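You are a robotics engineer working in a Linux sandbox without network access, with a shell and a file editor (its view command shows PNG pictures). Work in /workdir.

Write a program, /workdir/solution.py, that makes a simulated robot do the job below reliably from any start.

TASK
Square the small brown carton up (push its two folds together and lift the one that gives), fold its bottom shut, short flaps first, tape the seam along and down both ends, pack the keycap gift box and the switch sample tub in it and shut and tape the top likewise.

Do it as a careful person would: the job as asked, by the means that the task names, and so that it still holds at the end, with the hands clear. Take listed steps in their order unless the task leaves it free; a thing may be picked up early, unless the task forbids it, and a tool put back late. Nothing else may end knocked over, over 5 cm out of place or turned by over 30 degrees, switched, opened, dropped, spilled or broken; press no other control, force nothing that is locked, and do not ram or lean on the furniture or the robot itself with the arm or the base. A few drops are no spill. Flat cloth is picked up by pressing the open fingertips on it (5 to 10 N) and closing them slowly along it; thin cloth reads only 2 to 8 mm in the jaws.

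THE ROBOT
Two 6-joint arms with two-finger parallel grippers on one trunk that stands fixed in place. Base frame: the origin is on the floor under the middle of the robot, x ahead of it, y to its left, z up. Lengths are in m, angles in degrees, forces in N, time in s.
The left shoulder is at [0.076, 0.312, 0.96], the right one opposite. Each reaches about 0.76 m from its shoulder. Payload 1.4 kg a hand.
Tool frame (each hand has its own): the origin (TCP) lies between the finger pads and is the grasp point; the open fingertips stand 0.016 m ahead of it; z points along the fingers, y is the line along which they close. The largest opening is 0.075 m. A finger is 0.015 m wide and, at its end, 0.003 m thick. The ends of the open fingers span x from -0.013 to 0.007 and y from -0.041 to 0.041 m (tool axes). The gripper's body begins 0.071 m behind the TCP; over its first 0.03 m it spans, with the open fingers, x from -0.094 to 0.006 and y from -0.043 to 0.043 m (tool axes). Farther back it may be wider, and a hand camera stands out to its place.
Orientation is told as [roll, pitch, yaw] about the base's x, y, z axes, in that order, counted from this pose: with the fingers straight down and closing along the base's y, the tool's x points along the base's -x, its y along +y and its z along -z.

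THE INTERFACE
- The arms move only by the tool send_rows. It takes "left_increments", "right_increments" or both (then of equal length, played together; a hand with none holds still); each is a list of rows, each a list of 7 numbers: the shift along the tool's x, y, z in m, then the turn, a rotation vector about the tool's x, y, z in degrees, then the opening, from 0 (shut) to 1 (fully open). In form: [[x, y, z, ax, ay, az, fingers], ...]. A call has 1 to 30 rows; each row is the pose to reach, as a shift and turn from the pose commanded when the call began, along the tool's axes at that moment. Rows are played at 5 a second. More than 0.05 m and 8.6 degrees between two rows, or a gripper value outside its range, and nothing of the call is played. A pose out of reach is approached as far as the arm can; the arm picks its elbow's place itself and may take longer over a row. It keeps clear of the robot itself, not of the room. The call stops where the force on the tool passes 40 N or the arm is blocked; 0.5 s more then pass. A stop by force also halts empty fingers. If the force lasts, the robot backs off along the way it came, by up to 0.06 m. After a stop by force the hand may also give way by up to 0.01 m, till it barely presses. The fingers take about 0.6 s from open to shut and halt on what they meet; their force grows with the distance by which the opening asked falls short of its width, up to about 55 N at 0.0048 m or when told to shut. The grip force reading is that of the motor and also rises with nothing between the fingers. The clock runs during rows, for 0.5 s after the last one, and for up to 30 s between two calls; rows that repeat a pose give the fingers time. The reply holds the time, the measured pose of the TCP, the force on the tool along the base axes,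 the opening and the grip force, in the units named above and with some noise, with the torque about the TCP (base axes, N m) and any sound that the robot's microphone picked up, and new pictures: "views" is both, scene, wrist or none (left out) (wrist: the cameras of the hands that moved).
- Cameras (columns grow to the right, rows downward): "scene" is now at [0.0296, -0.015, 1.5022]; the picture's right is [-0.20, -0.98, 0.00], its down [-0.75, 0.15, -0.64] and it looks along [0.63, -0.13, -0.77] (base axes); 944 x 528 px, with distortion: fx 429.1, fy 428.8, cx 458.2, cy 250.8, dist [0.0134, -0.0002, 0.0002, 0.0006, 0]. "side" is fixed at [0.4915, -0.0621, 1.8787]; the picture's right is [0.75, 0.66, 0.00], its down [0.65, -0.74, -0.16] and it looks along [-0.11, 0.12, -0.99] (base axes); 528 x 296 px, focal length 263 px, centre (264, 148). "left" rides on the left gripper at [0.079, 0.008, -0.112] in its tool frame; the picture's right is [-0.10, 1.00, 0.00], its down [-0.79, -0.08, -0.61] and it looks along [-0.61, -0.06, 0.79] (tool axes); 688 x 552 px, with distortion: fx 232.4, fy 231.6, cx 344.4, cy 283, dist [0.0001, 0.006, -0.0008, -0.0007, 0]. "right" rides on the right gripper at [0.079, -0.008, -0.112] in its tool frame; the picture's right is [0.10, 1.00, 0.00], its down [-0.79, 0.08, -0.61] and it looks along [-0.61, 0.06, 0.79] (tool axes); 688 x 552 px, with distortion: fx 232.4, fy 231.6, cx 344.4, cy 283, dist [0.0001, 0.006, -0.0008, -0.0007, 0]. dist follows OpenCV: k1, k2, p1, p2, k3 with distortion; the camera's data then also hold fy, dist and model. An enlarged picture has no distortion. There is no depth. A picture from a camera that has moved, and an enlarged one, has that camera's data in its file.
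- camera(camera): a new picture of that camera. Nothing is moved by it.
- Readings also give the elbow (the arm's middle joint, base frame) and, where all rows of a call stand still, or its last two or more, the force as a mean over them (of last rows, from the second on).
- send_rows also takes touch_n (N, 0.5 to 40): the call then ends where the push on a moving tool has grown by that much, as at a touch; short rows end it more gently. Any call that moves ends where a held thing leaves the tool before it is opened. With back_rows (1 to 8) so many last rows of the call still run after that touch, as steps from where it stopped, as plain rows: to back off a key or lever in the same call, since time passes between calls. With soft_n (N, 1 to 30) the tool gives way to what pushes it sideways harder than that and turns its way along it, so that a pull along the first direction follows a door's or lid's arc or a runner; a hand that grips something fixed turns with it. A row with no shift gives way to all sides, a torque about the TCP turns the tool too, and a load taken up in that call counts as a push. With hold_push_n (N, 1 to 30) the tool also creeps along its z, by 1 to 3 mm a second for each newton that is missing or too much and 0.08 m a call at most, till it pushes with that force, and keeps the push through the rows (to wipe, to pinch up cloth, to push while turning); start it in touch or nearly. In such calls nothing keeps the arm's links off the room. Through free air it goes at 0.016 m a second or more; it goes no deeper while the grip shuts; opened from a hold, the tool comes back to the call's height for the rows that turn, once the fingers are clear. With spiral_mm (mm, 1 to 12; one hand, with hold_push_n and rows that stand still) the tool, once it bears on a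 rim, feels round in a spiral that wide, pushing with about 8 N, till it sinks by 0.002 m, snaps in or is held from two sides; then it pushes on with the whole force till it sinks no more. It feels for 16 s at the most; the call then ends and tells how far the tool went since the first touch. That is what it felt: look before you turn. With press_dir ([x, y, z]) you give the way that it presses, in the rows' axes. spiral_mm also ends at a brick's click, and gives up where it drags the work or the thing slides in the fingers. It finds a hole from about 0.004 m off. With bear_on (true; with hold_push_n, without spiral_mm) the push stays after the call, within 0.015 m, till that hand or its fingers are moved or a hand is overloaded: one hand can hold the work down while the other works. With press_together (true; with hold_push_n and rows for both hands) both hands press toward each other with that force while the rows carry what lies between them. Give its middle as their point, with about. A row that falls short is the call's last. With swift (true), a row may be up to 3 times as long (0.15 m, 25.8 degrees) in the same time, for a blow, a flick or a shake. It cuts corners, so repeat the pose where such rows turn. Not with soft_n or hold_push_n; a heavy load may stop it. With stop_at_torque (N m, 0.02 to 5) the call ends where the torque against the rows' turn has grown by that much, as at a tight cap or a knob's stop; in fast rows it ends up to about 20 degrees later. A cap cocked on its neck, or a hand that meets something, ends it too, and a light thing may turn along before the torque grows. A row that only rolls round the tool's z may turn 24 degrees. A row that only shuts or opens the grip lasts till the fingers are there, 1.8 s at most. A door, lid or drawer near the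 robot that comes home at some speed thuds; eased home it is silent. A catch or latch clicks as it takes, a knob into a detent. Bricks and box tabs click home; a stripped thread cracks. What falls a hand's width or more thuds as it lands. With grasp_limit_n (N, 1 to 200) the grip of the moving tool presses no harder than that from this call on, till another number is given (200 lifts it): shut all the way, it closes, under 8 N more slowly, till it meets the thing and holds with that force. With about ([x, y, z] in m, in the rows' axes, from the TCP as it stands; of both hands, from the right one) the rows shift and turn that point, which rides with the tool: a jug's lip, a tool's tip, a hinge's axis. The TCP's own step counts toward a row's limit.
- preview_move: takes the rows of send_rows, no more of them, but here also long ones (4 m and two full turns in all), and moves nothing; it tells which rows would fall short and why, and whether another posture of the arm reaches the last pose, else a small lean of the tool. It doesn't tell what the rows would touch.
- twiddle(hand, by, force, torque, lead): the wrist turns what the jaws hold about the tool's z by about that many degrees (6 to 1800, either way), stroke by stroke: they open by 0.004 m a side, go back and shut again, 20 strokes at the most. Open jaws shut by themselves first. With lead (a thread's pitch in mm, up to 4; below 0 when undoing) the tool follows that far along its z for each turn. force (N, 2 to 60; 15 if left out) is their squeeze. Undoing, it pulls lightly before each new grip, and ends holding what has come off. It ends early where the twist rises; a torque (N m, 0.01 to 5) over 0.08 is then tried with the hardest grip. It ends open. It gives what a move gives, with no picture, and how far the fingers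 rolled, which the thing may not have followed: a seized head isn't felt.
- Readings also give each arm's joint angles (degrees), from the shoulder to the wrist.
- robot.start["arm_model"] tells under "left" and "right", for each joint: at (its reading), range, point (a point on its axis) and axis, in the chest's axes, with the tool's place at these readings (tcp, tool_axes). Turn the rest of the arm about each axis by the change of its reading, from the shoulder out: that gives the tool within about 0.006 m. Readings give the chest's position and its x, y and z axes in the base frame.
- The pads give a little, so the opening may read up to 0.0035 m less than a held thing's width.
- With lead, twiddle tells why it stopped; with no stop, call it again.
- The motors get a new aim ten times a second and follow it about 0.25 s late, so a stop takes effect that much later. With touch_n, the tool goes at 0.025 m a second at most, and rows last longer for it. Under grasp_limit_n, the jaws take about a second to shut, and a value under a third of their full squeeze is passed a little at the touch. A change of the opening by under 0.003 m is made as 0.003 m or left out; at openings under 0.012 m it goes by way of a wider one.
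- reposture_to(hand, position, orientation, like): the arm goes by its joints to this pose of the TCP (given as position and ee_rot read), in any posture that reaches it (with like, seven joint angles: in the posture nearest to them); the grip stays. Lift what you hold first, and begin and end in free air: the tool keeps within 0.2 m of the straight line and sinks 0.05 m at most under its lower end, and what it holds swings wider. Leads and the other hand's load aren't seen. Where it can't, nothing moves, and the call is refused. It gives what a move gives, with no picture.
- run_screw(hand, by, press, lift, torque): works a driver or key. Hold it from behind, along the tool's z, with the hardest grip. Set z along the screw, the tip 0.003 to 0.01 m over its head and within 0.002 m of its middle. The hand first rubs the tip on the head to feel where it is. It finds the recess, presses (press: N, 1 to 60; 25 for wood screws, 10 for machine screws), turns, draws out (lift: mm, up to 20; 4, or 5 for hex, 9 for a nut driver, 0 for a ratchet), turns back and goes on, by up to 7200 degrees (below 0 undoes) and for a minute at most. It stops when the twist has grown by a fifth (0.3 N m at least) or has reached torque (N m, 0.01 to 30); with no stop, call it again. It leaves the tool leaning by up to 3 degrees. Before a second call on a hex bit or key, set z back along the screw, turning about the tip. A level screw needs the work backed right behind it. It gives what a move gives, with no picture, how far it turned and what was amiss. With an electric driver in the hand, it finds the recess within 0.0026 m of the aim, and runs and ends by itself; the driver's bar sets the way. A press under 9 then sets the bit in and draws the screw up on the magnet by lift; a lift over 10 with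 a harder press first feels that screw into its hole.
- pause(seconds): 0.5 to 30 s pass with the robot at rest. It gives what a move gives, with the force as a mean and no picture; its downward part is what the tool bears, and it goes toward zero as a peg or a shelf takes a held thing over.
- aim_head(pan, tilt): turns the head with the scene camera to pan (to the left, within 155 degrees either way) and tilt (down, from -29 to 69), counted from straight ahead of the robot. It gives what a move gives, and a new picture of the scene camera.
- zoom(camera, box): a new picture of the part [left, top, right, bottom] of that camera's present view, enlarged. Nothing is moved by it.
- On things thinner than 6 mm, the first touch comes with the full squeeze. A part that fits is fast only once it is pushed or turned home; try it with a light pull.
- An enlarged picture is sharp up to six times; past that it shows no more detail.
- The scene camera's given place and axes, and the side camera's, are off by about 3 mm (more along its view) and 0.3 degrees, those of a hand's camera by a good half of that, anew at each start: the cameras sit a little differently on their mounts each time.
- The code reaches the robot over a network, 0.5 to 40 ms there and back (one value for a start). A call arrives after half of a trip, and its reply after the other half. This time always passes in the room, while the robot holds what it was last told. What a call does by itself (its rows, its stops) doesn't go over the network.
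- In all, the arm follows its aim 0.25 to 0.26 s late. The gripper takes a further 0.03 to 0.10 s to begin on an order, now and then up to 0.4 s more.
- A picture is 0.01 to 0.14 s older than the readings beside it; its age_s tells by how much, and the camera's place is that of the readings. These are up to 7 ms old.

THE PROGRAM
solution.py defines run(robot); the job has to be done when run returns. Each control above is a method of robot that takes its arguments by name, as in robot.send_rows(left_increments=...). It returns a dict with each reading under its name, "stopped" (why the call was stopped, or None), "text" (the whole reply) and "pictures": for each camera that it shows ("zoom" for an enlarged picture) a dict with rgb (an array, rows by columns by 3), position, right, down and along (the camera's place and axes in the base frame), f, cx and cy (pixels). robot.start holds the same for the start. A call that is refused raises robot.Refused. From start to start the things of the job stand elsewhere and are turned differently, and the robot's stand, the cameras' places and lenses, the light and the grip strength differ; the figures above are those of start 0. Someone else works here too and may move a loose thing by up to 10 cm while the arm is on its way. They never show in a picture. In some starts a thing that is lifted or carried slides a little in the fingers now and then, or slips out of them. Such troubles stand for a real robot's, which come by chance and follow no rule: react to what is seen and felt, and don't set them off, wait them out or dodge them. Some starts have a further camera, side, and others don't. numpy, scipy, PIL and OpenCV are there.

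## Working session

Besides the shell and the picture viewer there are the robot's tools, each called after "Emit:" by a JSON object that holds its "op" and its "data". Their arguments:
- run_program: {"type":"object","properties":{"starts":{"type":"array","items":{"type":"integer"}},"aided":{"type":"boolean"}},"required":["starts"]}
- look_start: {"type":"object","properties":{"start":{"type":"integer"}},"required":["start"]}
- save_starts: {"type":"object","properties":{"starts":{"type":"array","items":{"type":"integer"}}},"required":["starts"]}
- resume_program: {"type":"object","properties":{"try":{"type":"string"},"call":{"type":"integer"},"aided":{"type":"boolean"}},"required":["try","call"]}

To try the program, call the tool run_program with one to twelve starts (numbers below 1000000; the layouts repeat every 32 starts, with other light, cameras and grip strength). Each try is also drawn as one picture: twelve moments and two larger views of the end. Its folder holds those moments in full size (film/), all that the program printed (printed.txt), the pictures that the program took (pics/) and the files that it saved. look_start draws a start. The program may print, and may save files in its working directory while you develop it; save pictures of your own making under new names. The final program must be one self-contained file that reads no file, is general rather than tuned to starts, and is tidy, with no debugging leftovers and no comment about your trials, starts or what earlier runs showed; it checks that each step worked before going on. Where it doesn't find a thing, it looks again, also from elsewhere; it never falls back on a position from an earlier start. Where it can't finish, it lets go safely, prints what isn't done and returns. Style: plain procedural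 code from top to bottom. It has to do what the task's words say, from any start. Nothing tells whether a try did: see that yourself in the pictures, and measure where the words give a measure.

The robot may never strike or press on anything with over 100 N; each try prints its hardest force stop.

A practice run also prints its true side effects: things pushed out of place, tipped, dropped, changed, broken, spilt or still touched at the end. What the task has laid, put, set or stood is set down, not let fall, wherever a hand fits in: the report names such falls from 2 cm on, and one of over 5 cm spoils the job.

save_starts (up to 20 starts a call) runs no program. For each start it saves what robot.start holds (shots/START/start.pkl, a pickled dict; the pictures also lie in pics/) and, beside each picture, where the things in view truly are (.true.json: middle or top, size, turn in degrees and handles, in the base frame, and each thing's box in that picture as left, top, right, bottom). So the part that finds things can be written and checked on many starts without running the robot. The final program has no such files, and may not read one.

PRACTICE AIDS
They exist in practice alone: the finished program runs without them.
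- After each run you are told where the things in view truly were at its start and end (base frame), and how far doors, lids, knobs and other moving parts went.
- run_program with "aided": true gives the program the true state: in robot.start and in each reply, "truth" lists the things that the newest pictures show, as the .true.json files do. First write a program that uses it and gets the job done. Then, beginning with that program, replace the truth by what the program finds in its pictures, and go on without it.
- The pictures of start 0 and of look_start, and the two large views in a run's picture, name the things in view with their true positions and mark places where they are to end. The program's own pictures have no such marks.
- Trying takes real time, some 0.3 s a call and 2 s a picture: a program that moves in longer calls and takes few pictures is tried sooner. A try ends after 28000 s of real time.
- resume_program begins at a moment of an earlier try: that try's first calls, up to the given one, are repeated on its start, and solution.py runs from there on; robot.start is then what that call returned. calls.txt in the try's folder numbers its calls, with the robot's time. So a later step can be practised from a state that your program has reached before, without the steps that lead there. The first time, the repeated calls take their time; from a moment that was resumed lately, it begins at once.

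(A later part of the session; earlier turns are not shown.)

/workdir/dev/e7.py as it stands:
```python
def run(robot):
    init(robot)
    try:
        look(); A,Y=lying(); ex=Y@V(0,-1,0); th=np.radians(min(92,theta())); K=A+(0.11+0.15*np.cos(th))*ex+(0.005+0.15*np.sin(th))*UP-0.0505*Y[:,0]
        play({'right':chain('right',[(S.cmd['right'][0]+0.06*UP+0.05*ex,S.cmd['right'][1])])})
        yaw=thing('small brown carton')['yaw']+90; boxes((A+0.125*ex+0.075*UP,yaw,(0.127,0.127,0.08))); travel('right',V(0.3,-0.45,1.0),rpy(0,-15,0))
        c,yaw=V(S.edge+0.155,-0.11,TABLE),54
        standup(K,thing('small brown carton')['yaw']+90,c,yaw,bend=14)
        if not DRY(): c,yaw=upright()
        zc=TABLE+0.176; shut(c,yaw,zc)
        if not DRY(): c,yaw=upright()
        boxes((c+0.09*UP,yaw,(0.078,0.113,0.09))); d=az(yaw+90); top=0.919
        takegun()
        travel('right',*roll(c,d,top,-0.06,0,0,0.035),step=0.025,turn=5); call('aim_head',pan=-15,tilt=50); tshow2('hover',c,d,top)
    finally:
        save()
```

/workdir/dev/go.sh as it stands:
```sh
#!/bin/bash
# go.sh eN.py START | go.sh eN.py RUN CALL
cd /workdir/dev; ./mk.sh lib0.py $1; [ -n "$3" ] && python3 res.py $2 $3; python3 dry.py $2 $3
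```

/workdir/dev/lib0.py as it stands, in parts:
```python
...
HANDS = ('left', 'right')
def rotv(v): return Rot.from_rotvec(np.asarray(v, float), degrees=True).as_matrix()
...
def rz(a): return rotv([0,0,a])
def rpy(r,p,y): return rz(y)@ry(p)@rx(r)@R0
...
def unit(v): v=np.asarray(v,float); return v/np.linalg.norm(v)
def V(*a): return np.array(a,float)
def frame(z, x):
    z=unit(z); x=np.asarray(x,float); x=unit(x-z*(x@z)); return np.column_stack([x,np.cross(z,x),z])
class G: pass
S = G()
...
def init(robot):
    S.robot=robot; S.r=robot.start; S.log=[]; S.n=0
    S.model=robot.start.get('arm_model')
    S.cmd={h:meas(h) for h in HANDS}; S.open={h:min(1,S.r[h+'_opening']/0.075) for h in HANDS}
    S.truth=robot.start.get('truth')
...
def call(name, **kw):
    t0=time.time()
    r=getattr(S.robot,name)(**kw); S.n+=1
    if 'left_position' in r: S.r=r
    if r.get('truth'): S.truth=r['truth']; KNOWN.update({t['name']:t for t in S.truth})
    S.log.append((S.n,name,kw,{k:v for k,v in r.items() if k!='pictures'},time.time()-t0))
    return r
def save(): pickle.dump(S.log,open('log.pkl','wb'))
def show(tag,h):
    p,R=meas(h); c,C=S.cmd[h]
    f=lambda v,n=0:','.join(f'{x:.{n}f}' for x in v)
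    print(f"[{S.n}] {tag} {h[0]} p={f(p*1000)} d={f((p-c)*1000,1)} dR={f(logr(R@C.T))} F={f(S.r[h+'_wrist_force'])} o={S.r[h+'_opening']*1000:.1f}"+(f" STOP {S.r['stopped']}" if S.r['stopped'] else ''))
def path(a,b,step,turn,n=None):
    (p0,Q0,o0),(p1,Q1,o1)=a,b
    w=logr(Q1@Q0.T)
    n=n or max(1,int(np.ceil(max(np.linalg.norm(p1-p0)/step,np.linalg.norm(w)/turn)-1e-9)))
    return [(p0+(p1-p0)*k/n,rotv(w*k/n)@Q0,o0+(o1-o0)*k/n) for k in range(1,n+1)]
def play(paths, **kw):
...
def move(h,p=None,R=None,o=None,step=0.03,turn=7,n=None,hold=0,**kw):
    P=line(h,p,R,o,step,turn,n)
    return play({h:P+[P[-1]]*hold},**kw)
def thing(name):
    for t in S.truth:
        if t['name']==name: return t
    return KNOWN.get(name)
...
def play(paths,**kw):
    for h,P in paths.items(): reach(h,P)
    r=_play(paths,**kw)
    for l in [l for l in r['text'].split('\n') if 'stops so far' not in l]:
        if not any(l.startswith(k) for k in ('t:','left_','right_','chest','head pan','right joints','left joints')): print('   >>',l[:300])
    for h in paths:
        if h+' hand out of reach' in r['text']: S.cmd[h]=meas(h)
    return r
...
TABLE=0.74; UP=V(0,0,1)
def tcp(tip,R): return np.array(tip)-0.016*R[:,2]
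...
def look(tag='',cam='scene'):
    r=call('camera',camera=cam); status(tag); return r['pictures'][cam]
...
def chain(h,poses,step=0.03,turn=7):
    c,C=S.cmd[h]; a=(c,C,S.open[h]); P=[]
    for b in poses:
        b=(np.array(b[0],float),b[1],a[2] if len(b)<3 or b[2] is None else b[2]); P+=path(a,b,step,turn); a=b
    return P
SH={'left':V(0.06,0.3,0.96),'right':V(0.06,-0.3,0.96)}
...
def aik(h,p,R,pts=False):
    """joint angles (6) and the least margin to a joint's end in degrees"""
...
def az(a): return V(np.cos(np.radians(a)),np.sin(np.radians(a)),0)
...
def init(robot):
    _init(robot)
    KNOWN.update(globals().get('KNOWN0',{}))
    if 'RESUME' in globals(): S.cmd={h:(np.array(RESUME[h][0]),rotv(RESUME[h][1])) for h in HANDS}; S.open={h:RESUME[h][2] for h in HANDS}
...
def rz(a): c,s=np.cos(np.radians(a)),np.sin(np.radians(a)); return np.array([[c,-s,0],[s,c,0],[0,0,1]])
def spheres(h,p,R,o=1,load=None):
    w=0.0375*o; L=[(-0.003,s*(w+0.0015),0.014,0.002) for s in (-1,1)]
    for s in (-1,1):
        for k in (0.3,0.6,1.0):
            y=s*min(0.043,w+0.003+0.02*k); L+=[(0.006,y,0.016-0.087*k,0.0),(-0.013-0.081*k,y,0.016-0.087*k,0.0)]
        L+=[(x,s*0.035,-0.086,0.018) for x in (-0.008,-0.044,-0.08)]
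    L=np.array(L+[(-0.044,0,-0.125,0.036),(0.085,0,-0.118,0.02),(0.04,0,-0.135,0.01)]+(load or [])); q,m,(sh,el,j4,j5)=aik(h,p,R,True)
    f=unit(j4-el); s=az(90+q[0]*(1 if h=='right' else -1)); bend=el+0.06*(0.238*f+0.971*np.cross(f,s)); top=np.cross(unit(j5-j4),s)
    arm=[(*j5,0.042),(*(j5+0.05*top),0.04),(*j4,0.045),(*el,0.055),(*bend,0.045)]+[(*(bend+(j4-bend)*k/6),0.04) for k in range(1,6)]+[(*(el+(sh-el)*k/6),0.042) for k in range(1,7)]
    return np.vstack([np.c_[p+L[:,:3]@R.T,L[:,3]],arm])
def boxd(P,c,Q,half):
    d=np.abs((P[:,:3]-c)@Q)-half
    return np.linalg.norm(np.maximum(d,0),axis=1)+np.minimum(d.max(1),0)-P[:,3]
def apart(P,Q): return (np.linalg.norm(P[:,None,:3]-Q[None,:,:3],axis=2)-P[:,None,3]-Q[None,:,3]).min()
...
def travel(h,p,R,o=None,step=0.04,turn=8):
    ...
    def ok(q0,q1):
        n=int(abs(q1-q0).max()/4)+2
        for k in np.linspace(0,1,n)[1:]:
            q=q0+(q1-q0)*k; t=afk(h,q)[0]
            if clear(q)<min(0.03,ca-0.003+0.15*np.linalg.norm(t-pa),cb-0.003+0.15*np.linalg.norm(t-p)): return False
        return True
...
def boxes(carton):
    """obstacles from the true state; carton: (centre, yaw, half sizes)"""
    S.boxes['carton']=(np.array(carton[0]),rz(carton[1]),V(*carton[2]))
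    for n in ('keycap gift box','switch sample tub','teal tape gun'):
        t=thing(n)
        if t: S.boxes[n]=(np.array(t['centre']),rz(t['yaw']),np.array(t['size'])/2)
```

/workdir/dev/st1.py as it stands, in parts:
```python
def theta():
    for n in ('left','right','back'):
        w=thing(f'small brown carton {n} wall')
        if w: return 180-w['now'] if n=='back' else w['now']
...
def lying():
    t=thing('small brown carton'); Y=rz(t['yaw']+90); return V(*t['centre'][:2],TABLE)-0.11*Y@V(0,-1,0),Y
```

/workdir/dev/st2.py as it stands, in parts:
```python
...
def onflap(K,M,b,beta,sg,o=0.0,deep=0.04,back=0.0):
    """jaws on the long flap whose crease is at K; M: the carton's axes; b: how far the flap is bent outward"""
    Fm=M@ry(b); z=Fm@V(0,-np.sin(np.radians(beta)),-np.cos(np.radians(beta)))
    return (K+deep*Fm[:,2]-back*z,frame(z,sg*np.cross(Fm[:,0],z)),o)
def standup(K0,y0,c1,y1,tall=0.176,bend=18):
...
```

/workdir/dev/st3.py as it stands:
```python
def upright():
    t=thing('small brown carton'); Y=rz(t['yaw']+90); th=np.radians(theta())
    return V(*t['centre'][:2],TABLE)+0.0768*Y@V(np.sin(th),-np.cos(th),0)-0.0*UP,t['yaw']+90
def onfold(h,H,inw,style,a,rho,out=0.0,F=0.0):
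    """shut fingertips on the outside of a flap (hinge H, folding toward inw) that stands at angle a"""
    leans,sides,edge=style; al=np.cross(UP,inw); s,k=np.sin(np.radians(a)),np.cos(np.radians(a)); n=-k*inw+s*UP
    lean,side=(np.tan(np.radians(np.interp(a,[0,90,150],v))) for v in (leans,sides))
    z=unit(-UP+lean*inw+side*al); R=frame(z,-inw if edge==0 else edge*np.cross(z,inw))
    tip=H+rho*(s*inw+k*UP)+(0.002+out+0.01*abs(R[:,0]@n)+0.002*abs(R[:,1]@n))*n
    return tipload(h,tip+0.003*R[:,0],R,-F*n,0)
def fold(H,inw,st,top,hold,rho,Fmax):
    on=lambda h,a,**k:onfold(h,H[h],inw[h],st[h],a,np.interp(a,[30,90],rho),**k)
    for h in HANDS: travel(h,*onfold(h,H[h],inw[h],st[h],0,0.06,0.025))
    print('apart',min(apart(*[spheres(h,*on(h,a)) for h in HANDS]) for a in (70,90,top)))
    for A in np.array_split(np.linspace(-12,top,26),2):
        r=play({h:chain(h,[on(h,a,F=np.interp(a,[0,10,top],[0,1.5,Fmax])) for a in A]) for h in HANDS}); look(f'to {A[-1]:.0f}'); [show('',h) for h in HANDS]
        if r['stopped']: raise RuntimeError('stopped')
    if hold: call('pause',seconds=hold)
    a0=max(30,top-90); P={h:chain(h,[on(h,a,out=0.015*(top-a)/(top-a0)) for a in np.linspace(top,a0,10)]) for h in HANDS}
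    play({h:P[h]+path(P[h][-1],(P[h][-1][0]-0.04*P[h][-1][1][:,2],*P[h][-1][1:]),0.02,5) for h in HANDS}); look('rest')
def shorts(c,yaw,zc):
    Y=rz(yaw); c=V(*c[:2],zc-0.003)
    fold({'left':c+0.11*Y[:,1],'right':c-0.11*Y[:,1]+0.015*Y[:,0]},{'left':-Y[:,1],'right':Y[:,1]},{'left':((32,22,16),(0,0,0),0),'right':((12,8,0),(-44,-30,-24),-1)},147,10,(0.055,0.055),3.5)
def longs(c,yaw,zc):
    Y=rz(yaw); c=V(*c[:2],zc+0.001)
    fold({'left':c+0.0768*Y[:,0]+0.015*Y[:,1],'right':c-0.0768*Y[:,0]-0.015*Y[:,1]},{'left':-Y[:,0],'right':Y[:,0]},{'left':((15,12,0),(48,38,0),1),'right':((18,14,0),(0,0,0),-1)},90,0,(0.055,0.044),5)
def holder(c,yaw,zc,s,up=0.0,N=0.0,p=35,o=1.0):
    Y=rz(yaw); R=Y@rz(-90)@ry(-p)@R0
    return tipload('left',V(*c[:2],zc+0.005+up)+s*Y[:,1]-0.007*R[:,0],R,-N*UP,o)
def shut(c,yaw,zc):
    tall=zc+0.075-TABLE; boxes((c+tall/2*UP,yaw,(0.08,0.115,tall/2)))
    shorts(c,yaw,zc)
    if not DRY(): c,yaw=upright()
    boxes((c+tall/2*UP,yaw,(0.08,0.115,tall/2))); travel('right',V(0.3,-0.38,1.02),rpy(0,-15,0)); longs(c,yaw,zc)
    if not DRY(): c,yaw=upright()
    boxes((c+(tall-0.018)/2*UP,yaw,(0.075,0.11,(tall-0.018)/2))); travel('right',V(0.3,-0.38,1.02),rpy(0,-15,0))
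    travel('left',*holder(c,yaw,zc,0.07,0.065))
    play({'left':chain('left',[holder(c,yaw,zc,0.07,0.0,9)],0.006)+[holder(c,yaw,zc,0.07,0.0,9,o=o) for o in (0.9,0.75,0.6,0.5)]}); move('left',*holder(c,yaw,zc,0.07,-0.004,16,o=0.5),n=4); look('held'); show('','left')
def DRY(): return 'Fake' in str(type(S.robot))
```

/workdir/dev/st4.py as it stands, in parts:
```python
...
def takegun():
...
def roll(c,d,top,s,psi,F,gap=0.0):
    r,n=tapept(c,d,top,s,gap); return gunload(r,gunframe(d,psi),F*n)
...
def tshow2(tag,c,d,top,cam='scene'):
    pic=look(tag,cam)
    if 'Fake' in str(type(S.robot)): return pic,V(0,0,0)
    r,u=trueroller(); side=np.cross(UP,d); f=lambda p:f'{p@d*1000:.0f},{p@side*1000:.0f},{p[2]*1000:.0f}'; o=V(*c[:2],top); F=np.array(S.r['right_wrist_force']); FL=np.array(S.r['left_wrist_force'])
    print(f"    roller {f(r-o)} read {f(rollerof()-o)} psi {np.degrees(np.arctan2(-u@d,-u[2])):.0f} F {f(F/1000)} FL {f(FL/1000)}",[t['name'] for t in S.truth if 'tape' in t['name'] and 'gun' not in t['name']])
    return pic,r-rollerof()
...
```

```bash
cd /workdir/dev
cat >> lib0.py <<'E'
def leaned(h,tip,R,spare=8):
    """R, leant away from the shoulder by as little as brings the fingertips within reach"""
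    a=unit(np.cross(tip-SH[h],UP)); ok=lambda k:aik(h,tcp(tip,rotv(a*k)@R),rotv(a*k)@R)[0][2]>20+spare
    if ok(0): return R
    lo,hi=0,60
    for _ in range(8):
        k=(lo+hi)/2; lo,hi=(lo,k) if ok(k) else (k,hi)
    return rotv(a*hi)@R
E
python3 - <<'E'
s=open('lib0.py').read()
s=s.replace("(0.04,0,-0.135,0.01)]","(0.055,0,-0.125,0.01),(0.025,0,-0.132,0.01)]")
open('lib0.py','w').write(s)
s=open('st3.py').read()
s=s.replace("leans,sides,edge=style","leans,sides,turn=style")
s=s.replace("R=frame(z,-inw if edge==0 else edge*np.cross(z,inw))","R=leaned(h,H+rho*(s*inw+k*UP)+out*n,frame(z,rz(turn)@-inw),14)")
s=s.replace("((12,8,0),(-44,-30,-24),-1)},147,10,(0.055,0.055),3.5)","((22,14,6),(-20,-12,-8),-60)},152,10,(0.055,0.043),4.5)")
s=s.replace("+0.015*Y[:,0]},{'left':-Y[:,1]","+0.006*Y[:,0]},{'left':-Y[:,1]")
s=s.replace("((15,12,0),(48,38,0),1),'right':((18,14,0),(0,0,0),-1)}","((15,12,0),(40,30,0),90),'right':((18,14,0),(0,0,0),-90)}")
open('st3.py','w').write(s)
s=open('e7.py').read()
s=s[:s.index("        look(); A,Y")]+'''        look(); c,yaw=upright()
        zc=TABLE+0.176; shut(c,yaw,zc)
        if not DRY() and thing('small brown carton back bottom flap')['now']<85: return
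'''+s[s.index("        if not DRY(): c,yaw=upright()\n        boxes((c+0.09"):]
open('e7.py','w').write(s)
E
./go.sh "st1.py st2.py st3.py st4.py e7.py" 48_18 44
cat > /tmp/t.py <<'E'
import sys; sys.path.insert(0,'/workdir/dev')
from lib0 import *
exec(open('/workdir/dev/st3.py').read())
for edge in (0.23,0.33):
    Y=rz(54); c=V(edge+0.155,-0.11,0.913); B=[(c+s*0.0768*Y[:,0]+0.04*UP,Y,V(0.002,0.11,0.039)) for s in (-1,1)]
    for a in (0,45,90,120,152):
        rho=np.interp(a,[30,90],(0.055,0.043))
        L=onfold('left',c+0.11*Y[:,1],-Y[:,1],((32,22,16),(0,0,0),0),a,rho); R=onfold('right',c-0.11*Y[:,1]+0.006*Y[:,0],Y[:,1],((22,14,6),(-20,-12,-8),-60),a,rho)
        sl,sr=spheres('left',*L),spheres('right',*R)
        print(edge,a,'apart',round(apart(sl,sr)*1000),'flaps',[round(boxd(s,*b).min()*1000) for s in (sl,sr) for b in B],(Y.T@L[1][:,2]).round(2),(Y.T@R[1][:,2]).round(2),aik('right',*R[:2])[0].round())
E
python3 /tmp/t.py
```

```text
[1]  C=393,-173,866 y-35 t90 Kbf=-1.2 Ftf=1.3 Kw=90.5 Lw=89.5 Rw=89.5
apart 0.022798560180088526
UNREACH right 0 13 [ 0.5463 -0.1912  0.977 ] [ -4. -31.  87.] [  7.  53.  29.  88.  60. -76.]

    with contextlib.redirect_stdout(buf): runpy.run_path('/workdir/solution.py')['run'](f)
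  File "/workdir/solution.py", line 472, in run
  File "/workdir/solution.py", line 427, in shut
  File "/workdir/solution.py", line 418, in shorts
  File "/workdir/solution.py", line 411, in fold
  File "/workdir/solution.py", line 124, in play
  File "/workdir/solution.py", line 175, in reach
 RuntimeError('unreachable')
0.23 0 apart 119 flaps [68, 68, 56, 48] [ 0.   -0.53 -0.85] [ 0.32  0.35 -0.88] [ 10.  50.  34.  98.  61. -72.]
0.23 45 apart 61 flaps [50, 50, 50, 39] [ 0.   -0.45 -0.89] [ 0.26  0.3  -0.92] [ 16.  36.  59.  83.  67. -66.]
0.23 90 apart 24 flaps [28, 28, 23, 22] [ 0.   -0.37 -0.93] [ 0.2   0.24 -0.95] [ 19.  35.  69.  75.  72. -64.]
0.23 120 apart 12 flaps [22, 22, 11, 3] [ 0.   -0.33 -0.95] [ 0.17  0.17 -0.97] [ 21.  34.  74.  69.  76. -62.]
0.23 152 apart 23 flaps [22, 22, 11, -18] [-0.   -0.28 -0.96] [ 0.14  0.1  -0.98] [ 21.  36.  76.  65.  81. -62.]
0.33 0 apart 138 flaps [68, 68, 39, 59] [-0.   -0.53 -0.85] [ 0.56  0.16 -0.81] [  7.  54.  27.  80.  59. -75.]
0.33 45 apart 47 flaps [50, 50, 37, 50] [ 0.   -0.45 -0.89] [ 0.43  0.17 -0.89] [ 13.  52.  33.  82.  65. -70.]
0.33 90 apart 14 flaps [28, 28, 21, 31] [-0.   -0.37 -0.93] [ 0.32  0.15 -0.94] [ 15.  55.  33.  82.  71. -68.]
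0.33 120 apart 5 flaps [22, 22, 10, 12] [-0.   -0.33 -0.95] [ 0.26  0.11 -0.96] [ 17.  57.  35.  80.  76. -66.]
0.33 152 apart 15 flaps [22, 22, 4, -7] [-0.   -0.28 -0.96] [ 0.22  0.04 -0.97] [ 17.  57.  39.  75.  81. -66.]
```

```bash
cd /workdir/dev
python3 - <<'E'
s=open('st3.py').read()
a=s.index('def shorts'); b=s.index('def longs')
s=s[:a]+'''def shorts(c,yaw,zc):
    Y=rz(yaw); c=V(*c[:2],zc-0.003); st=((34,32,17),(0,0,0),0)
    fold({'left':c+0.11*Y[:,1],'right':c-0.11*Y[:,1]},{'left':-Y[:,1],'right':Y[:,1]},{'left':st,'right':st},152,10,(0.055,0.05),4)
def drag(c0,y0,c1,y1,zc,lift):
    def plan(side,beta):
        at=lambda c,y,dz=0,o=0,back=0:onflap(V(*c[:2],zc+dz)+side*0.0768*az(y),rz(y),0,beta,1,o,back=back)
        return [at(c0,y0,0,0.8,0.075),at(c0,y0,0,0.8)],[at(c0,y0,lift),*[at(c0+(c1-c0)*k,y0+(y1-y0)*k,lift) for k in (0.25,0.5,0.75,1)],at(c1,y1)],[at(c1,y1,0,0.8),at(c1,y1,0,0.8,0.075)]
    opts=[(s,b) for s in (-1,1) for b in (25,30,35,40,45)]
    score=lambda o:min(10,min(aik('left',*w[:2])[1] for part in plan(*o) for w in part))-0.1*o[1]
    o=max(opts,key=score); print(o,score(o)); A,B,C=plan(*o)
    travel('left',*A[0]); move('left',*A[1],step=0.02); move('left',o=0,grasp_limit_n=25); show('grip','left'); look('grip')
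    play({'left':chain('left',B,0.012,4)}); look('there'); play({'left':chain('left',C[:1]*3+C,0.025)}); look('free')
'''+s[b:]
s=s.replace('''    tall=zc+0.075-TABLE; boxes((c+tall/2*UP,yaw,(0.08,0.115,tall/2)))
    shorts(c,yaw,zc)
    if not DRY(): c,yaw=upright()
    boxes((c+tall/2*UP,yaw,(0.08,0.115,tall/2))); travel('right',V(0.3,-0.38,1.02),rpy(0,-15,0)); longs(c,yaw,zc)
''','''    tall=zc+0.075-TABLE; boxes((c+tall/2*UP,yaw,(0.08,0.115,tall/2)))
    shorts(c,yaw,zc)
    if not DRY(): c,yaw=upright()
    boxes((c+tall/2*UP,yaw,(0.08,0.115,tall/2))); travel('right',V(0.25,-0.42,1.02),rpy(0,-15,0))
    W=V(S.edge+0.155,-0.11,TABLE); drag(c,yaw,W,54,zc,0.012 if zc>0.9 else 0.002); c,yaw=(W,54) if DRY() else upright()
    boxes((c+tall/2*UP,yaw,(0.08,0.115,tall/2))); longs(c,yaw,zc)
''')
open('st3.py','w').write(s)
E
cat > e7.py <<'E'
def run(robot):
    init(robot)
    try:
        look(); A,Y=lying(); ex=Y@V(0,-1,0); th=np.radians(min(92,theta())); K=A+(0.11+0.15*np.cos(th))*ex+(0.005+0.15*np.sin(th))*UP-0.0505*Y[:,0]
        play({'right':chain('right',[(S.cmd['right'][0]+0.06*UP+0.05*ex,S.cmd['right'][1])])})
        yaw=thing('small brown carton')['yaw']+90; boxes((A+0.125*ex+0.075*UP,yaw,(0.127,0.127,0.08))); travel('right',V(0.3,-0.45,1.0),rpy(0,-15,0))
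        c,yaw=V(S.edge+0.115,-0.02,TABLE),10
        standup(K,thing('small brown carton')['yaw']+90,c,yaw,bend=14)
        if not DRY(): c,yaw=upright()
        zc=TABLE+0.176; shut(c,yaw,zc)
        if not DRY() and thing('small brown carton back bottom flap')['now']<85: return
        c,yaw=upright() if not DRY() else (V(S.edge+0.155,-0.11,TABLE),54)
        boxes((c+0.09*UP,yaw,(0.078,0.113,0.09))); d=az(yaw+90); top=0.919
        takegun()
        travel('right',*roll(c,d,top,-0.06,0,0,0.035),step=0.025,turn=5); call('aim_head',pan=-15,tilt=50); tshow2('hover',c,d,top)
    finally:
        save()
E
./go.sh "st1.py st2.py st3.py st4.py e7.py" 41_18 27
cat > /tmp/t.py <<'E'
import sys; sys.path.insert(0,'/workdir/dev')
from lib0 import *
exec(open('/workdir/dev/st3.py').read())
for edge in (0.23,0.33):
    Y=rz(10); c=V(edge+0.115,-0.02,0.913); B=[(c+s*0.0768*Y[:,0]+0.04*UP,Y,V(0.002,0.11,0.039)) for s in (-1,1)]; st=((34,32,17),(0,0,0),0)
    for a in (0,90,120,135,152):
        rho=np.interp(a,[30,90],(0.055,0.05))
        L=onfold('left',c+0.11*Y[:,1],-Y[:,1],st,a,rho); R=onfold('right',c-0.11*Y[:,1],Y[:,1],st,a,rho)
        sl,sr=spheres('left',*L),spheres('right',*R)
        print(edge,a,'apart',round(apart(sl,sr)*1000),'flaps',[round(boxd(s,*b).min()*1000) for s in (sl,sr) for b in B],(Y.T@L[1][:,2]).round(2),(Y.T@R[1][:,2]).round(2),aik('right',*R[:2])[0].round())
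E
python3 /tmp/t.py
```

```text
dry ok 62 calls 95 s; margins {'left': 18, 'right': 8}
0.23 0 apart 187 flaps [68, 68, 68, 68] [ 0.   -0.56 -0.83] [ 0.    0.56 -0.83] [ 17.  12.  93.  71.  56. -82.]
0.23 90 apart 58 flaps [25, 25, 25, 25] [-0.   -0.53 -0.85] [-0.    0.53 -0.85] [ 28.  14. 100.  55.  60. -70.]
0.23 120 apart 30 flaps [22, 22, 22, 22] [ 0.   -0.41 -0.91] [ 0.    0.41 -0.91] [ 31.  17. 101.  53.  67. -67.]
0.23 135 apart 25 flaps [22, 22, 22, 22] [-0.   -0.35 -0.94] [ 0.    0.35 -0.94] [ 32.  18. 101.  53.  71. -67.]
0.23 152 apart 29 flaps [22, 22, 22, 22] [-0.   -0.29 -0.96] [-0.    0.29 -0.96] [ 32.  19. 102.  52.  74. -67.]
0.33 0 apart 187 flaps [68, 68, 68, 68] [-0.   -0.56 -0.83] [-0.    0.56 -0.83] [ 13.  37.  57.  84.  56. -87.]
0.33 90 apart 58 flaps [25, 25, 25, 25] [-0.   -0.53 -0.85] [-0.    0.53 -0.85] [ 21.  36.  69.  68.  59. -77.]
0.33 120 apart 30 flaps [22, 22, 22, 22] [-0.   -0.41 -0.91] [-0.    0.41 -0.91] [ 24.  38.  70.  66.  66. -74.]
0.33 135 apart 25 flaps [22, 22, 22, 22] [ 0.   -0.35 -0.94] [ 0.    0.35 -0.94] [ 25.  39.  70.  66.  70. -74.]
0.33 152 apart 29 flaps [22, 22, 22, 22] [-0.   -0.29 -0.96] [ 0.    0.29 -0.96] [ 26.  39.  71.  65.  74. -74.]
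```

Emit:
{"op": "resume_program", "data": {"try": "041_start18", "call": 27, "aided": true}}

```text
start 18: the program crashed; ended at 151 s after 40 calls; force stops 1, the hardest at 42 N; side effects: parcel carton back bottom is still touched; parcel carton front bottom is still touched; picture: runs/049_start18/film.png
truly, at the start (base frame, m): small brown carton middle [0.476, -0.118, 0.742], turned -89.0 degrees; keycap gift box middle [0.51, 0.196, 0.758], turned -162.0 degrees; small brown carton inside top [0.431, -0.119, 0.818], turned -89.0 degrees; switch sample tub middle [0.338, 0.175, 0.761], turned 173.0 degrees; small brown carton front bottom flap middle [0.387, -0.119, 0.742], turned to 0.0 degrees (shut 90.0, open 0.0); small brown carton left bottom flap middle [0.39, -0.084, 0.748], turned to 0.0 degrees (shut 90.0, open 0.0); small brown carton back bottom flap middle [0.389, -0.269, 0.751], turned to 0.0 degrees (shut 90.0, open 0.0); small brown carton left wall middle [0.475, -0.083, 0.748], turned to 2.0 degrees (shut 90.0, open 0.0); small brown carton back wall middle [0.478, -0.268, 0.751], turned to 178.0 degrees (shut 90.0, open 0.0); small brown carton left top flap middle [0.56, -0.082, 0.748], turned to 0.0 degrees (shut 90.0, open 0.0); small brown carton front top flap middle [0.565, -0.117, 0.742], turned to 0.0 degrees (shut 90.0, open 0.0); small brown carton back top flap middle [0.567, -0.267, 0.751], turned to 0.0 degrees (shut 90.0, open 0.0); folded green t-shirt middle [0.436, 0.514, 0.77], turned -89.0 degrees; folded green t-shirt middle [0.433, 0.505, 0.75], turned -91.0 degrees; macro pad leaflet middle [0.721, -0.2, 0.873], turned 90.0 degrees; teal tape gun middle [0.554, -0.506, 0.769], turned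 3.0 degrees
truly, at the end (base frame, m): small brown carton middle [0.379, -0.176, 0.866], turned -35.0 degrees; keycap gift box middle [0.51, 0.204, 0.758], turned -167.0 degrees; small brown carton inside top [0.424, -0.112, 0.909], turned -35.0 degrees; switch sample tub middle [0.338, 0.175, 0.761], turned 173.0 degrees; small brown carton front bottom flap middle [0.4, -0.146, 0.931], turned to 66.4 degrees (shut 90.0, open 0.0); small brown carton back bottom flap middle [0.474, -0.051, 0.951], turned to -0.7 degrees (shut 90.0, open 0.0); small brown carton right bottom flap middle [0.488, -0.155, 0.907], turned to 96.3 degrees (shut 90.0, open 0.0); small brown carton left bottom flap middle [0.365, -0.073, 0.909], turned to 93.9 degrees (shut 90.0, open 0.0); small brown carton back wall middle [0.472, -0.054, 0.862], turned to 92.6 degrees (shut 90.0, open 0.0); small brown carton right wall middle [0.518, -0.179, 0.864], turned to 87.4 degrees (shut 90.0, open 0.0); small brown carton left wall middle [0.334, -0.051, 0.864], turned to 87.4 degrees (shut 90.0, open 0.0); small brown carton front top flap middle [0.378, -0.177, 0.778], turned to 0.9 degrees (shut 90.0, open 0.0); small brown carton right top flap middle [0.515, -0.18, 0.78], turned to 1.4 degrees (shut 90.0, open 0.0); small brown carton back top flap middle [0.464, -0.066, 0.776], turned to 18.6 degrees (shut 90.0, open 0.0); small brown carton left top flap middle [0.332, -0.052, 0.78], turned to -1.1 degrees (shut 90.0, open 0.0); macro pad leaflet middle [0.721, -0.2, 0.873], turned 90.0 degrees
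truly, parts that move: small brown carton front bottom flap turns from 90 (shut) to 0 (open) degrees: 0 at the start, 0 to 66.4 on the way, 66.4 at the end; small brown carton left bottom flap turns from 90 (shut) to 0 (open) degrees: 0 at the start, 0 to 155.8 on the way, 93.9 at the end; small brown carton back bottom flap turns from 90 (shut) to 0 (open) degrees: 0 at the start, -11.7 to 2.1 on the way, -0.7 at the end; small brown carton left wall turns from 90 (shut) to 0 (open) degrees: 2 at the start, 2 to 135 on the way, 87.4 at the end; small brown carton back wall turns from 90 (shut) to 0 (open) degrees: 178 at the start, 45 to 178 on the way, 92.6 at the end; small brown carton left top flap turns from 90 (shut) to 0 (open) degrees: 0 at the start, -1.1 to 0 on the way, -1.1 at the end; small brown carton front top flap turns from 90 (shut) to 0 (open) degrees: 0 at the start, 0 to 3.1 on the way, 0.9 at the end; small brown carton back top flap turns from 90 (shut) to 0 (open) degrees: 0 at the start, -1.9 to 18.6 on the way, 18.6 at the end
9] grip l p=473,-8,955 d=0.4,-0.3,-0.8 dR=-0,-0,0 F=-0,1,0 o=3.0
[30] grip C=321,-34,866 y-80 t90 Lbf=94.2 Rbf=96.6 Ftf=0.8 Kw=90.7 Lw=89.3 Rw=89.3
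[32] there C=387,-169,866 y-36 t90 Kbf=0.6 Lbf=94.2 Rbf=96.6 Ftf=1.0 Kw=90.8 Lw=89.2 Rw=89.2
[34] free C=387,-169,866 y-36 t90 Kbf=0.6 Lbf=94.2 Rbf=96.6 Ftf=1.0 Kw=90.8 Lw=89.2 Rw=89.2
apart 0.023026958247992866
[38] to 37 C=381,-170,880 y-34 t97 Kbf=2.1 Fbf=13.9 Lbf=93.9 Rbf=96.3 Ktf=13.3 Ftf=1.0 Kw=92.6 Lw=87.4 Rw=87.4
[38]  l p=453,-27,976 d=19.0,24.9,3.1 dR=6,-5,2 F=-3,15,6 o=3.2
[38]  r p=402,-169,974 d=-17.9,-17.1,-3.4 dR=-4,3,1 F=-4,-9,6 o=0.0
   >> stopped in row 12 (left hand): the force on the tool passed its limit at 42 N (the readings are from after the stop); the commanded pose is now the measured one
[40] to 90 C=379,-176,866 y-35 t92 Kbf=-0.7 Fbf=66.4 Lbf=93.9 Rbf=96.3 Ktf=18.6 Ftf=0.9 Ltf=-1.1 Rtf=1.4 Kw=92.6 Lw=87.4 Rw=87.4
[40]  l p=452,-35,975 d=0.0,0.0,0.0 dR=0,0,0 F=-2,3,14 o=3.0 STOP stopped in row 12 (left hand): the force on the tool passed its limit at 42 N (the readings are from after the stop); the commanded pose is now the measured one
[40]  r p=408,-163,944 d=0.0,0.0,0.0 dR=0,0,0 F=-0,-2,7 o=0.0 STOP stopped in row 12 (left hand): the force on the tool passed its limit at 42 N (the readings are from after the stop); the commanded pose is now the measured one
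Traceback (most recent call last):
  File "solution.py", line 488, in run
    zc=TABLE+0.176; shut(c,yaw,zc)
                    ~~~~^^^^^^^^^^
  File "solution.py", line 440, in shut
    boxes((c+tall/2*UP,yaw,(0.08,0.115,tall/2))); longs(c,yaw,zc)
                                                  ~~~~~^^^^^^^^^^
  File "solution.py", line 430, in longs
    fold({'left':c+0.0768*Y[:,0]+0.015*Y[:,1],'right':c-0.0768*Y[:,0]-0.015*Y[:,1]},{'left':-Y[:,0],'right':Y[:,0]},{'left':((15,12,0),(40,30,0),90),'right':((18,14,0),(0,0,0),-90)},90,0,(0.055,0.044),5)
    ~~~~^^^^^^^^^^^^^^^^^^^^^^^^^^^^^^^^^^^^^^^^^^^^^^^^^^^^^^^^^^^^^^^^^^^^^^^^^^^^^^^^^^^^^^^^^^^^^^^^^^^^^^^^^^^^^^^^^^^^^^^^^^^^^^^^^^^^^^^^^^^^^^^^^^^^^^^^^^^^^^^^^^^^^^^^^^^^^^^^^^^^^^^^^^^^^^^^^^^
  File "solution.py", line 412, in fold
    if r['stopped']: raise RuntimeError('stopped')
                     ^^^^^^^^^^^^^^^^^^^^^^^^^^^^^
RuntimeError: stopped
```

```bash
cd /workdir/dev
python3 - <<'E'
s=open('st3.py').read()
s=s.replace("    for h in HANDS: travel(h,*onfold(h,H[h],inw[h],st[h],0,0.06,0.025))\n","    for h in HANDS: travel(h,*onfold(h,H[h],inw[h],st[h],0,0.10,0.035))\n    play({h:chain(h,[onfold(h,H[h],inw[h],st[h],0,0.06,0.025)],0.02) for h in HANDS})\n")
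s=s.replace("[at(c1,y1,0,0.8),at(c1,y1,0,0.8,0.075)]","[at(c1,y1,0,0.8),at(c1,y1,0,0.8,0.09)]")
open('st3.py','w').write(s)
s=open('e7.py').read()
s=s[:s.index("        look(); A,Y")]+'''        look(); c,yaw=upright(); zc=TABLE+0.176; tall=0.251; boxes((c+tall/2*UP,yaw,(0.08,0.115,tall/2)))
        longs(c,yaw,zc); hold1(c,yaw,zc)
'''+s[s.index("        if not DRY() and"):]
open('e7.py','w').write(s)
s=open('st3.py').read()
s=s.replace("longs(c,yaw,zc)\n    if not DRY(): c,yaw=upright()\n    boxes((c+(tall-0.018)","longs(c,yaw,zc); hold1(c,yaw,zc)\ndef hold1(c,yaw,zc):\n    tall=zc+0.075-TABLE\n    if not DRY(): c,yaw=upright()\n    boxes((c+(tall-0.018)")
open('st3.py','w').write(s)
E
./go.sh "st1.py st2.py st3.py st4.py e7.py" 49_18 61
```

```text
dry ok 30 calls 50 s; margins {'left': 37, 'right': 14}
```

Emit:
{"op": "resume_program", "data": {"try": "049_start18", "call": 61, "aided": true}}

```text
start 18: the program ran to its end; ended at 199 s after 30 calls; force stops 0; side effects: parcel carton back bottom is still touched; parcel carton front bottom is still touched; parcel gun is still touched; picture: runs/050_start18/film.png
truly, at the start (base frame, m): small brown carton middle [0.476, -0.118, 0.742], turned -89.0 degrees; keycap gift box middle [0.51, 0.196, 0.758], turned -162.0 degrees; small brown carton inside top [0.431, -0.119, 0.818], turned -89.0 degrees; switch sample tub middle [0.338, 0.175, 0.761], turned 173.0 degrees; small brown carton front bottom flap middle [0.387, -0.119, 0.742], turned to 0.0 degrees (shut 90.0, open 0.0); small brown carton left bottom flap middle [0.39, -0.084, 0.748], turned to 0.0 degrees (shut 90.0, open 0.0); small brown carton back bottom flap middle [0.389, -0.269, 0.751], turned to 0.0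 degrees (shut 90.0, open 0.0); small brown carton left wall middle [0.475, -0.083, 0.748], turned to 2.0 degrees (shut 90.0, open 0.0); small brown carton back wall middle [0.478, -0.268, 0.751], turned to 178.0 degrees (shut 90.0, open 0.0); small brown carton left top flap middle [0.56, -0.082, 0.748], turned to 0.0 degrees (shut 90.0, open 0.0); small brown carton front top flap middle [0.565, -0.117, 0.742], turned to 0.0 degrees (shut 90.0, open 0.0); small brown carton back top flap middle [0.567, -0.267, 0.751], turned to 0.0 degrees (shut 90.0, open 0.0); folded green t-shirt middle [0.436, 0.514, 0.77], turned -89.0 degrees; folded green t-shirt middle [0.433, 0.505, 0.75], turned -91.0 degrees; macro pad leaflet middle [0.721, -0.2, 0.873], turned 90.0 degrees; teal tape gun middle [0.554, -0.506, 0.769], turned 3.0 degrees
truly, at the end (base frame, m): small brown carton middle [0.39, -0.168, 0.866], turned -33.0 degrees; keycap gift box middle [0.51, 0.204, 0.758], turned -167.0 degrees; small brown carton inside top [0.431, -0.104, 0.911], turned -33.0 degrees; switch sample tub middle [0.338, 0.175, 0.761], turned 173.0 degrees; small brown carton left bottom flap middle [0.371, -0.067, 0.91], turned to 94.2 degrees (shut 90.0, open 0.0); teal tape gun middle [0.604, -0.222, 1.008], turned 133.0 degrees; small brown carton left wall middle [0.34, -0.045, 0.866], turned to 87.4 degrees (shut 90.0, open 0.0); small brown carton front bottom flap middle [0.41, -0.136, 0.917], turned to 90.4 degrees (shut 90.0, open 0.0); small brown carton back bottom flap middle [0.458, -0.075, 0.917], turned to 90.5 degrees (shut 90.0, open 0.0); small brown carton back wall middle [0.478, -0.042, 0.866], turned to 92.6 degrees (shut 90.0, open 0.0); small brown carton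 right bottom flap middle [0.497, -0.144, 0.909], turned to 96.6 degrees (shut 90.0, open 0.0); small brown carton left top flap middle [0.34, -0.045, 0.782], turned to -0.0 degrees (shut 90.0, open 0.0); small brown carton front top flap middle [0.39, -0.168, 0.778], turned to 0.1 degrees (shut 90.0, open 0.0); small brown carton back top flap middle [0.478, -0.043, 0.778], turned to 1.0 degrees (shut 90.0, open 0.0); small brown carton right wall middle [0.528, -0.166, 0.866], turned to 87.4 degrees (shut 90.0, open 0.0); small brown carton right top flap middle [0.528, -0.166, 0.782], turned to -0.0 degrees (shut 90.0, open 0.0)
truly, parts that move: small brown carton front bottom flap turns from 90 (shut) to 0 (open) degrees: 0 at the start, 0 to 90.4 on the way, 90.4 at the end; small brown carton left bottom flap turns from 90 (shut) to 0 (open) degrees: 0 at the start, 0 to 155.8 on the way, 94.2 at the end; small brown carton back bottom flap turns from 90 (shut) to 0 (open) degrees: 0 at the start, -11.7 to 90.5 on the way, 90.5 at the end; small brown carton left wall turns from 90 (shut) to 0 (open) degrees: 2 at the start, 2 to 135 on the way, 87.4 at the end; small brown carton back wall turns from 90 (shut) to 0 (open) degrees: 178 at the start, 45 to 178 on the way, 92.6 at the end; small brown carton left top flap turns from 90 (shut) to 0 (open) degrees: 0 at the start, 0 to 0 on the way, -0 at the end; small brown carton front top flap turns from 90 (shut) to 0 (open) degrees: 0 at the start, 0 to 3.1 on the way, 0.1 at the end; small brown carton back top flap turns from 90 (shut) to 0 (open) degrees: 0 at the start, -1.9 to 1.4 on the way, 1 at the end
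[1]  C=387,-169,866 y-36 t90 Kbf=0.6 Lbf=94.2 Rbf=96.6 Ftf=1.0 Kw=90.8 Lw=89.2 Rw=89.2
apart 0.023026958247992866
[6] to 37 C=389,-169,866 y-33 t90 Kbf=22.3 Fbf=24.0 Lbf=94.2 Rbf=96.6 Ftf=0.8 Kw=92.6 Lw=87.4 Rw=87.4
[6]  l p=447,-40,976 d=13.0,11.8,4.1 dR=2,-4,2 F=-3,9,6 o=0.0
[6]  r p=407,-162,976 d=-12.7,-10.4,-1.6 dR=-2,3,1 F=-4,-6,4 o=0.0
[8] to 90 C=389,-169,866 y-33 t90 Kbf=87.9 Fbf=83.8 Lbf=94.2 Rbf=96.6 Ftf=1.2 Kw=92.6 Lw=87.4 Rw=87.4
[8]  l p=434,-64,935 d=8.7,-9.6,10.2 dR=-3,-2,0 F=-4,2,4 o=0.4
[8]  r p=422,-141,936 d=3.3,9.0,7.6 dR=3,-1,0 F=1,0,7 o=0.0
[10] rest C=389,-169,866 y-33 t90 Kbf=43.5 Fbf=41.4 Lbf=94.2 Rbf=96.6 Ftf=1.2 Kw=92.6 Lw=87.4 Rw=87.4
[15] held C=390,-168,866 y-33 t90 Kbf=90.5 Fbf=90.4 Lbf=94.2 Rbf=96.6 Ktf=1.0 Kw=92.6 Lw=87.4 Rw=87.4
[15]  l p=365,-62,926 d=25.3,-28.8,26.8 dR=-8,-7,1 F=-1,-0,22 o=37.6
turn 35
[18] grip r p=484,-529,766 d=-1.1,-2.0,0.0 dR=-1,0,0 F=1,-0,1 o=21.8
 gun ([0.566, -0.528, 0.769], 32.0, 0, [[0.496, -0.593, 0.769]]) []
expected [ 0.5667 -0.5244  0.769 ] 38.0
[25] gripB r p=543,-566,771 d=0.8,0.3,2.0 dR=-0,-0,1 F=5,-5,0 o=21.8
[26] lift r p=537,-568,842 d=-4.6,-2.6,-7.0 dR=-1,2,0 F=-4,2,-5 o=21.8
[30] hover C=390,-168,866 y-33 t90 Kbf=90.5 Fbf=90.4 Lbf=94.2 Rbf=96.6 Ktf=1.0 Kw=92.6 Lw=87.4 Rw=87.4
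    roller -140,3,-46 read -164,0,-57 psi -6 F -1,1,-3 FL 3,0,22 []
```

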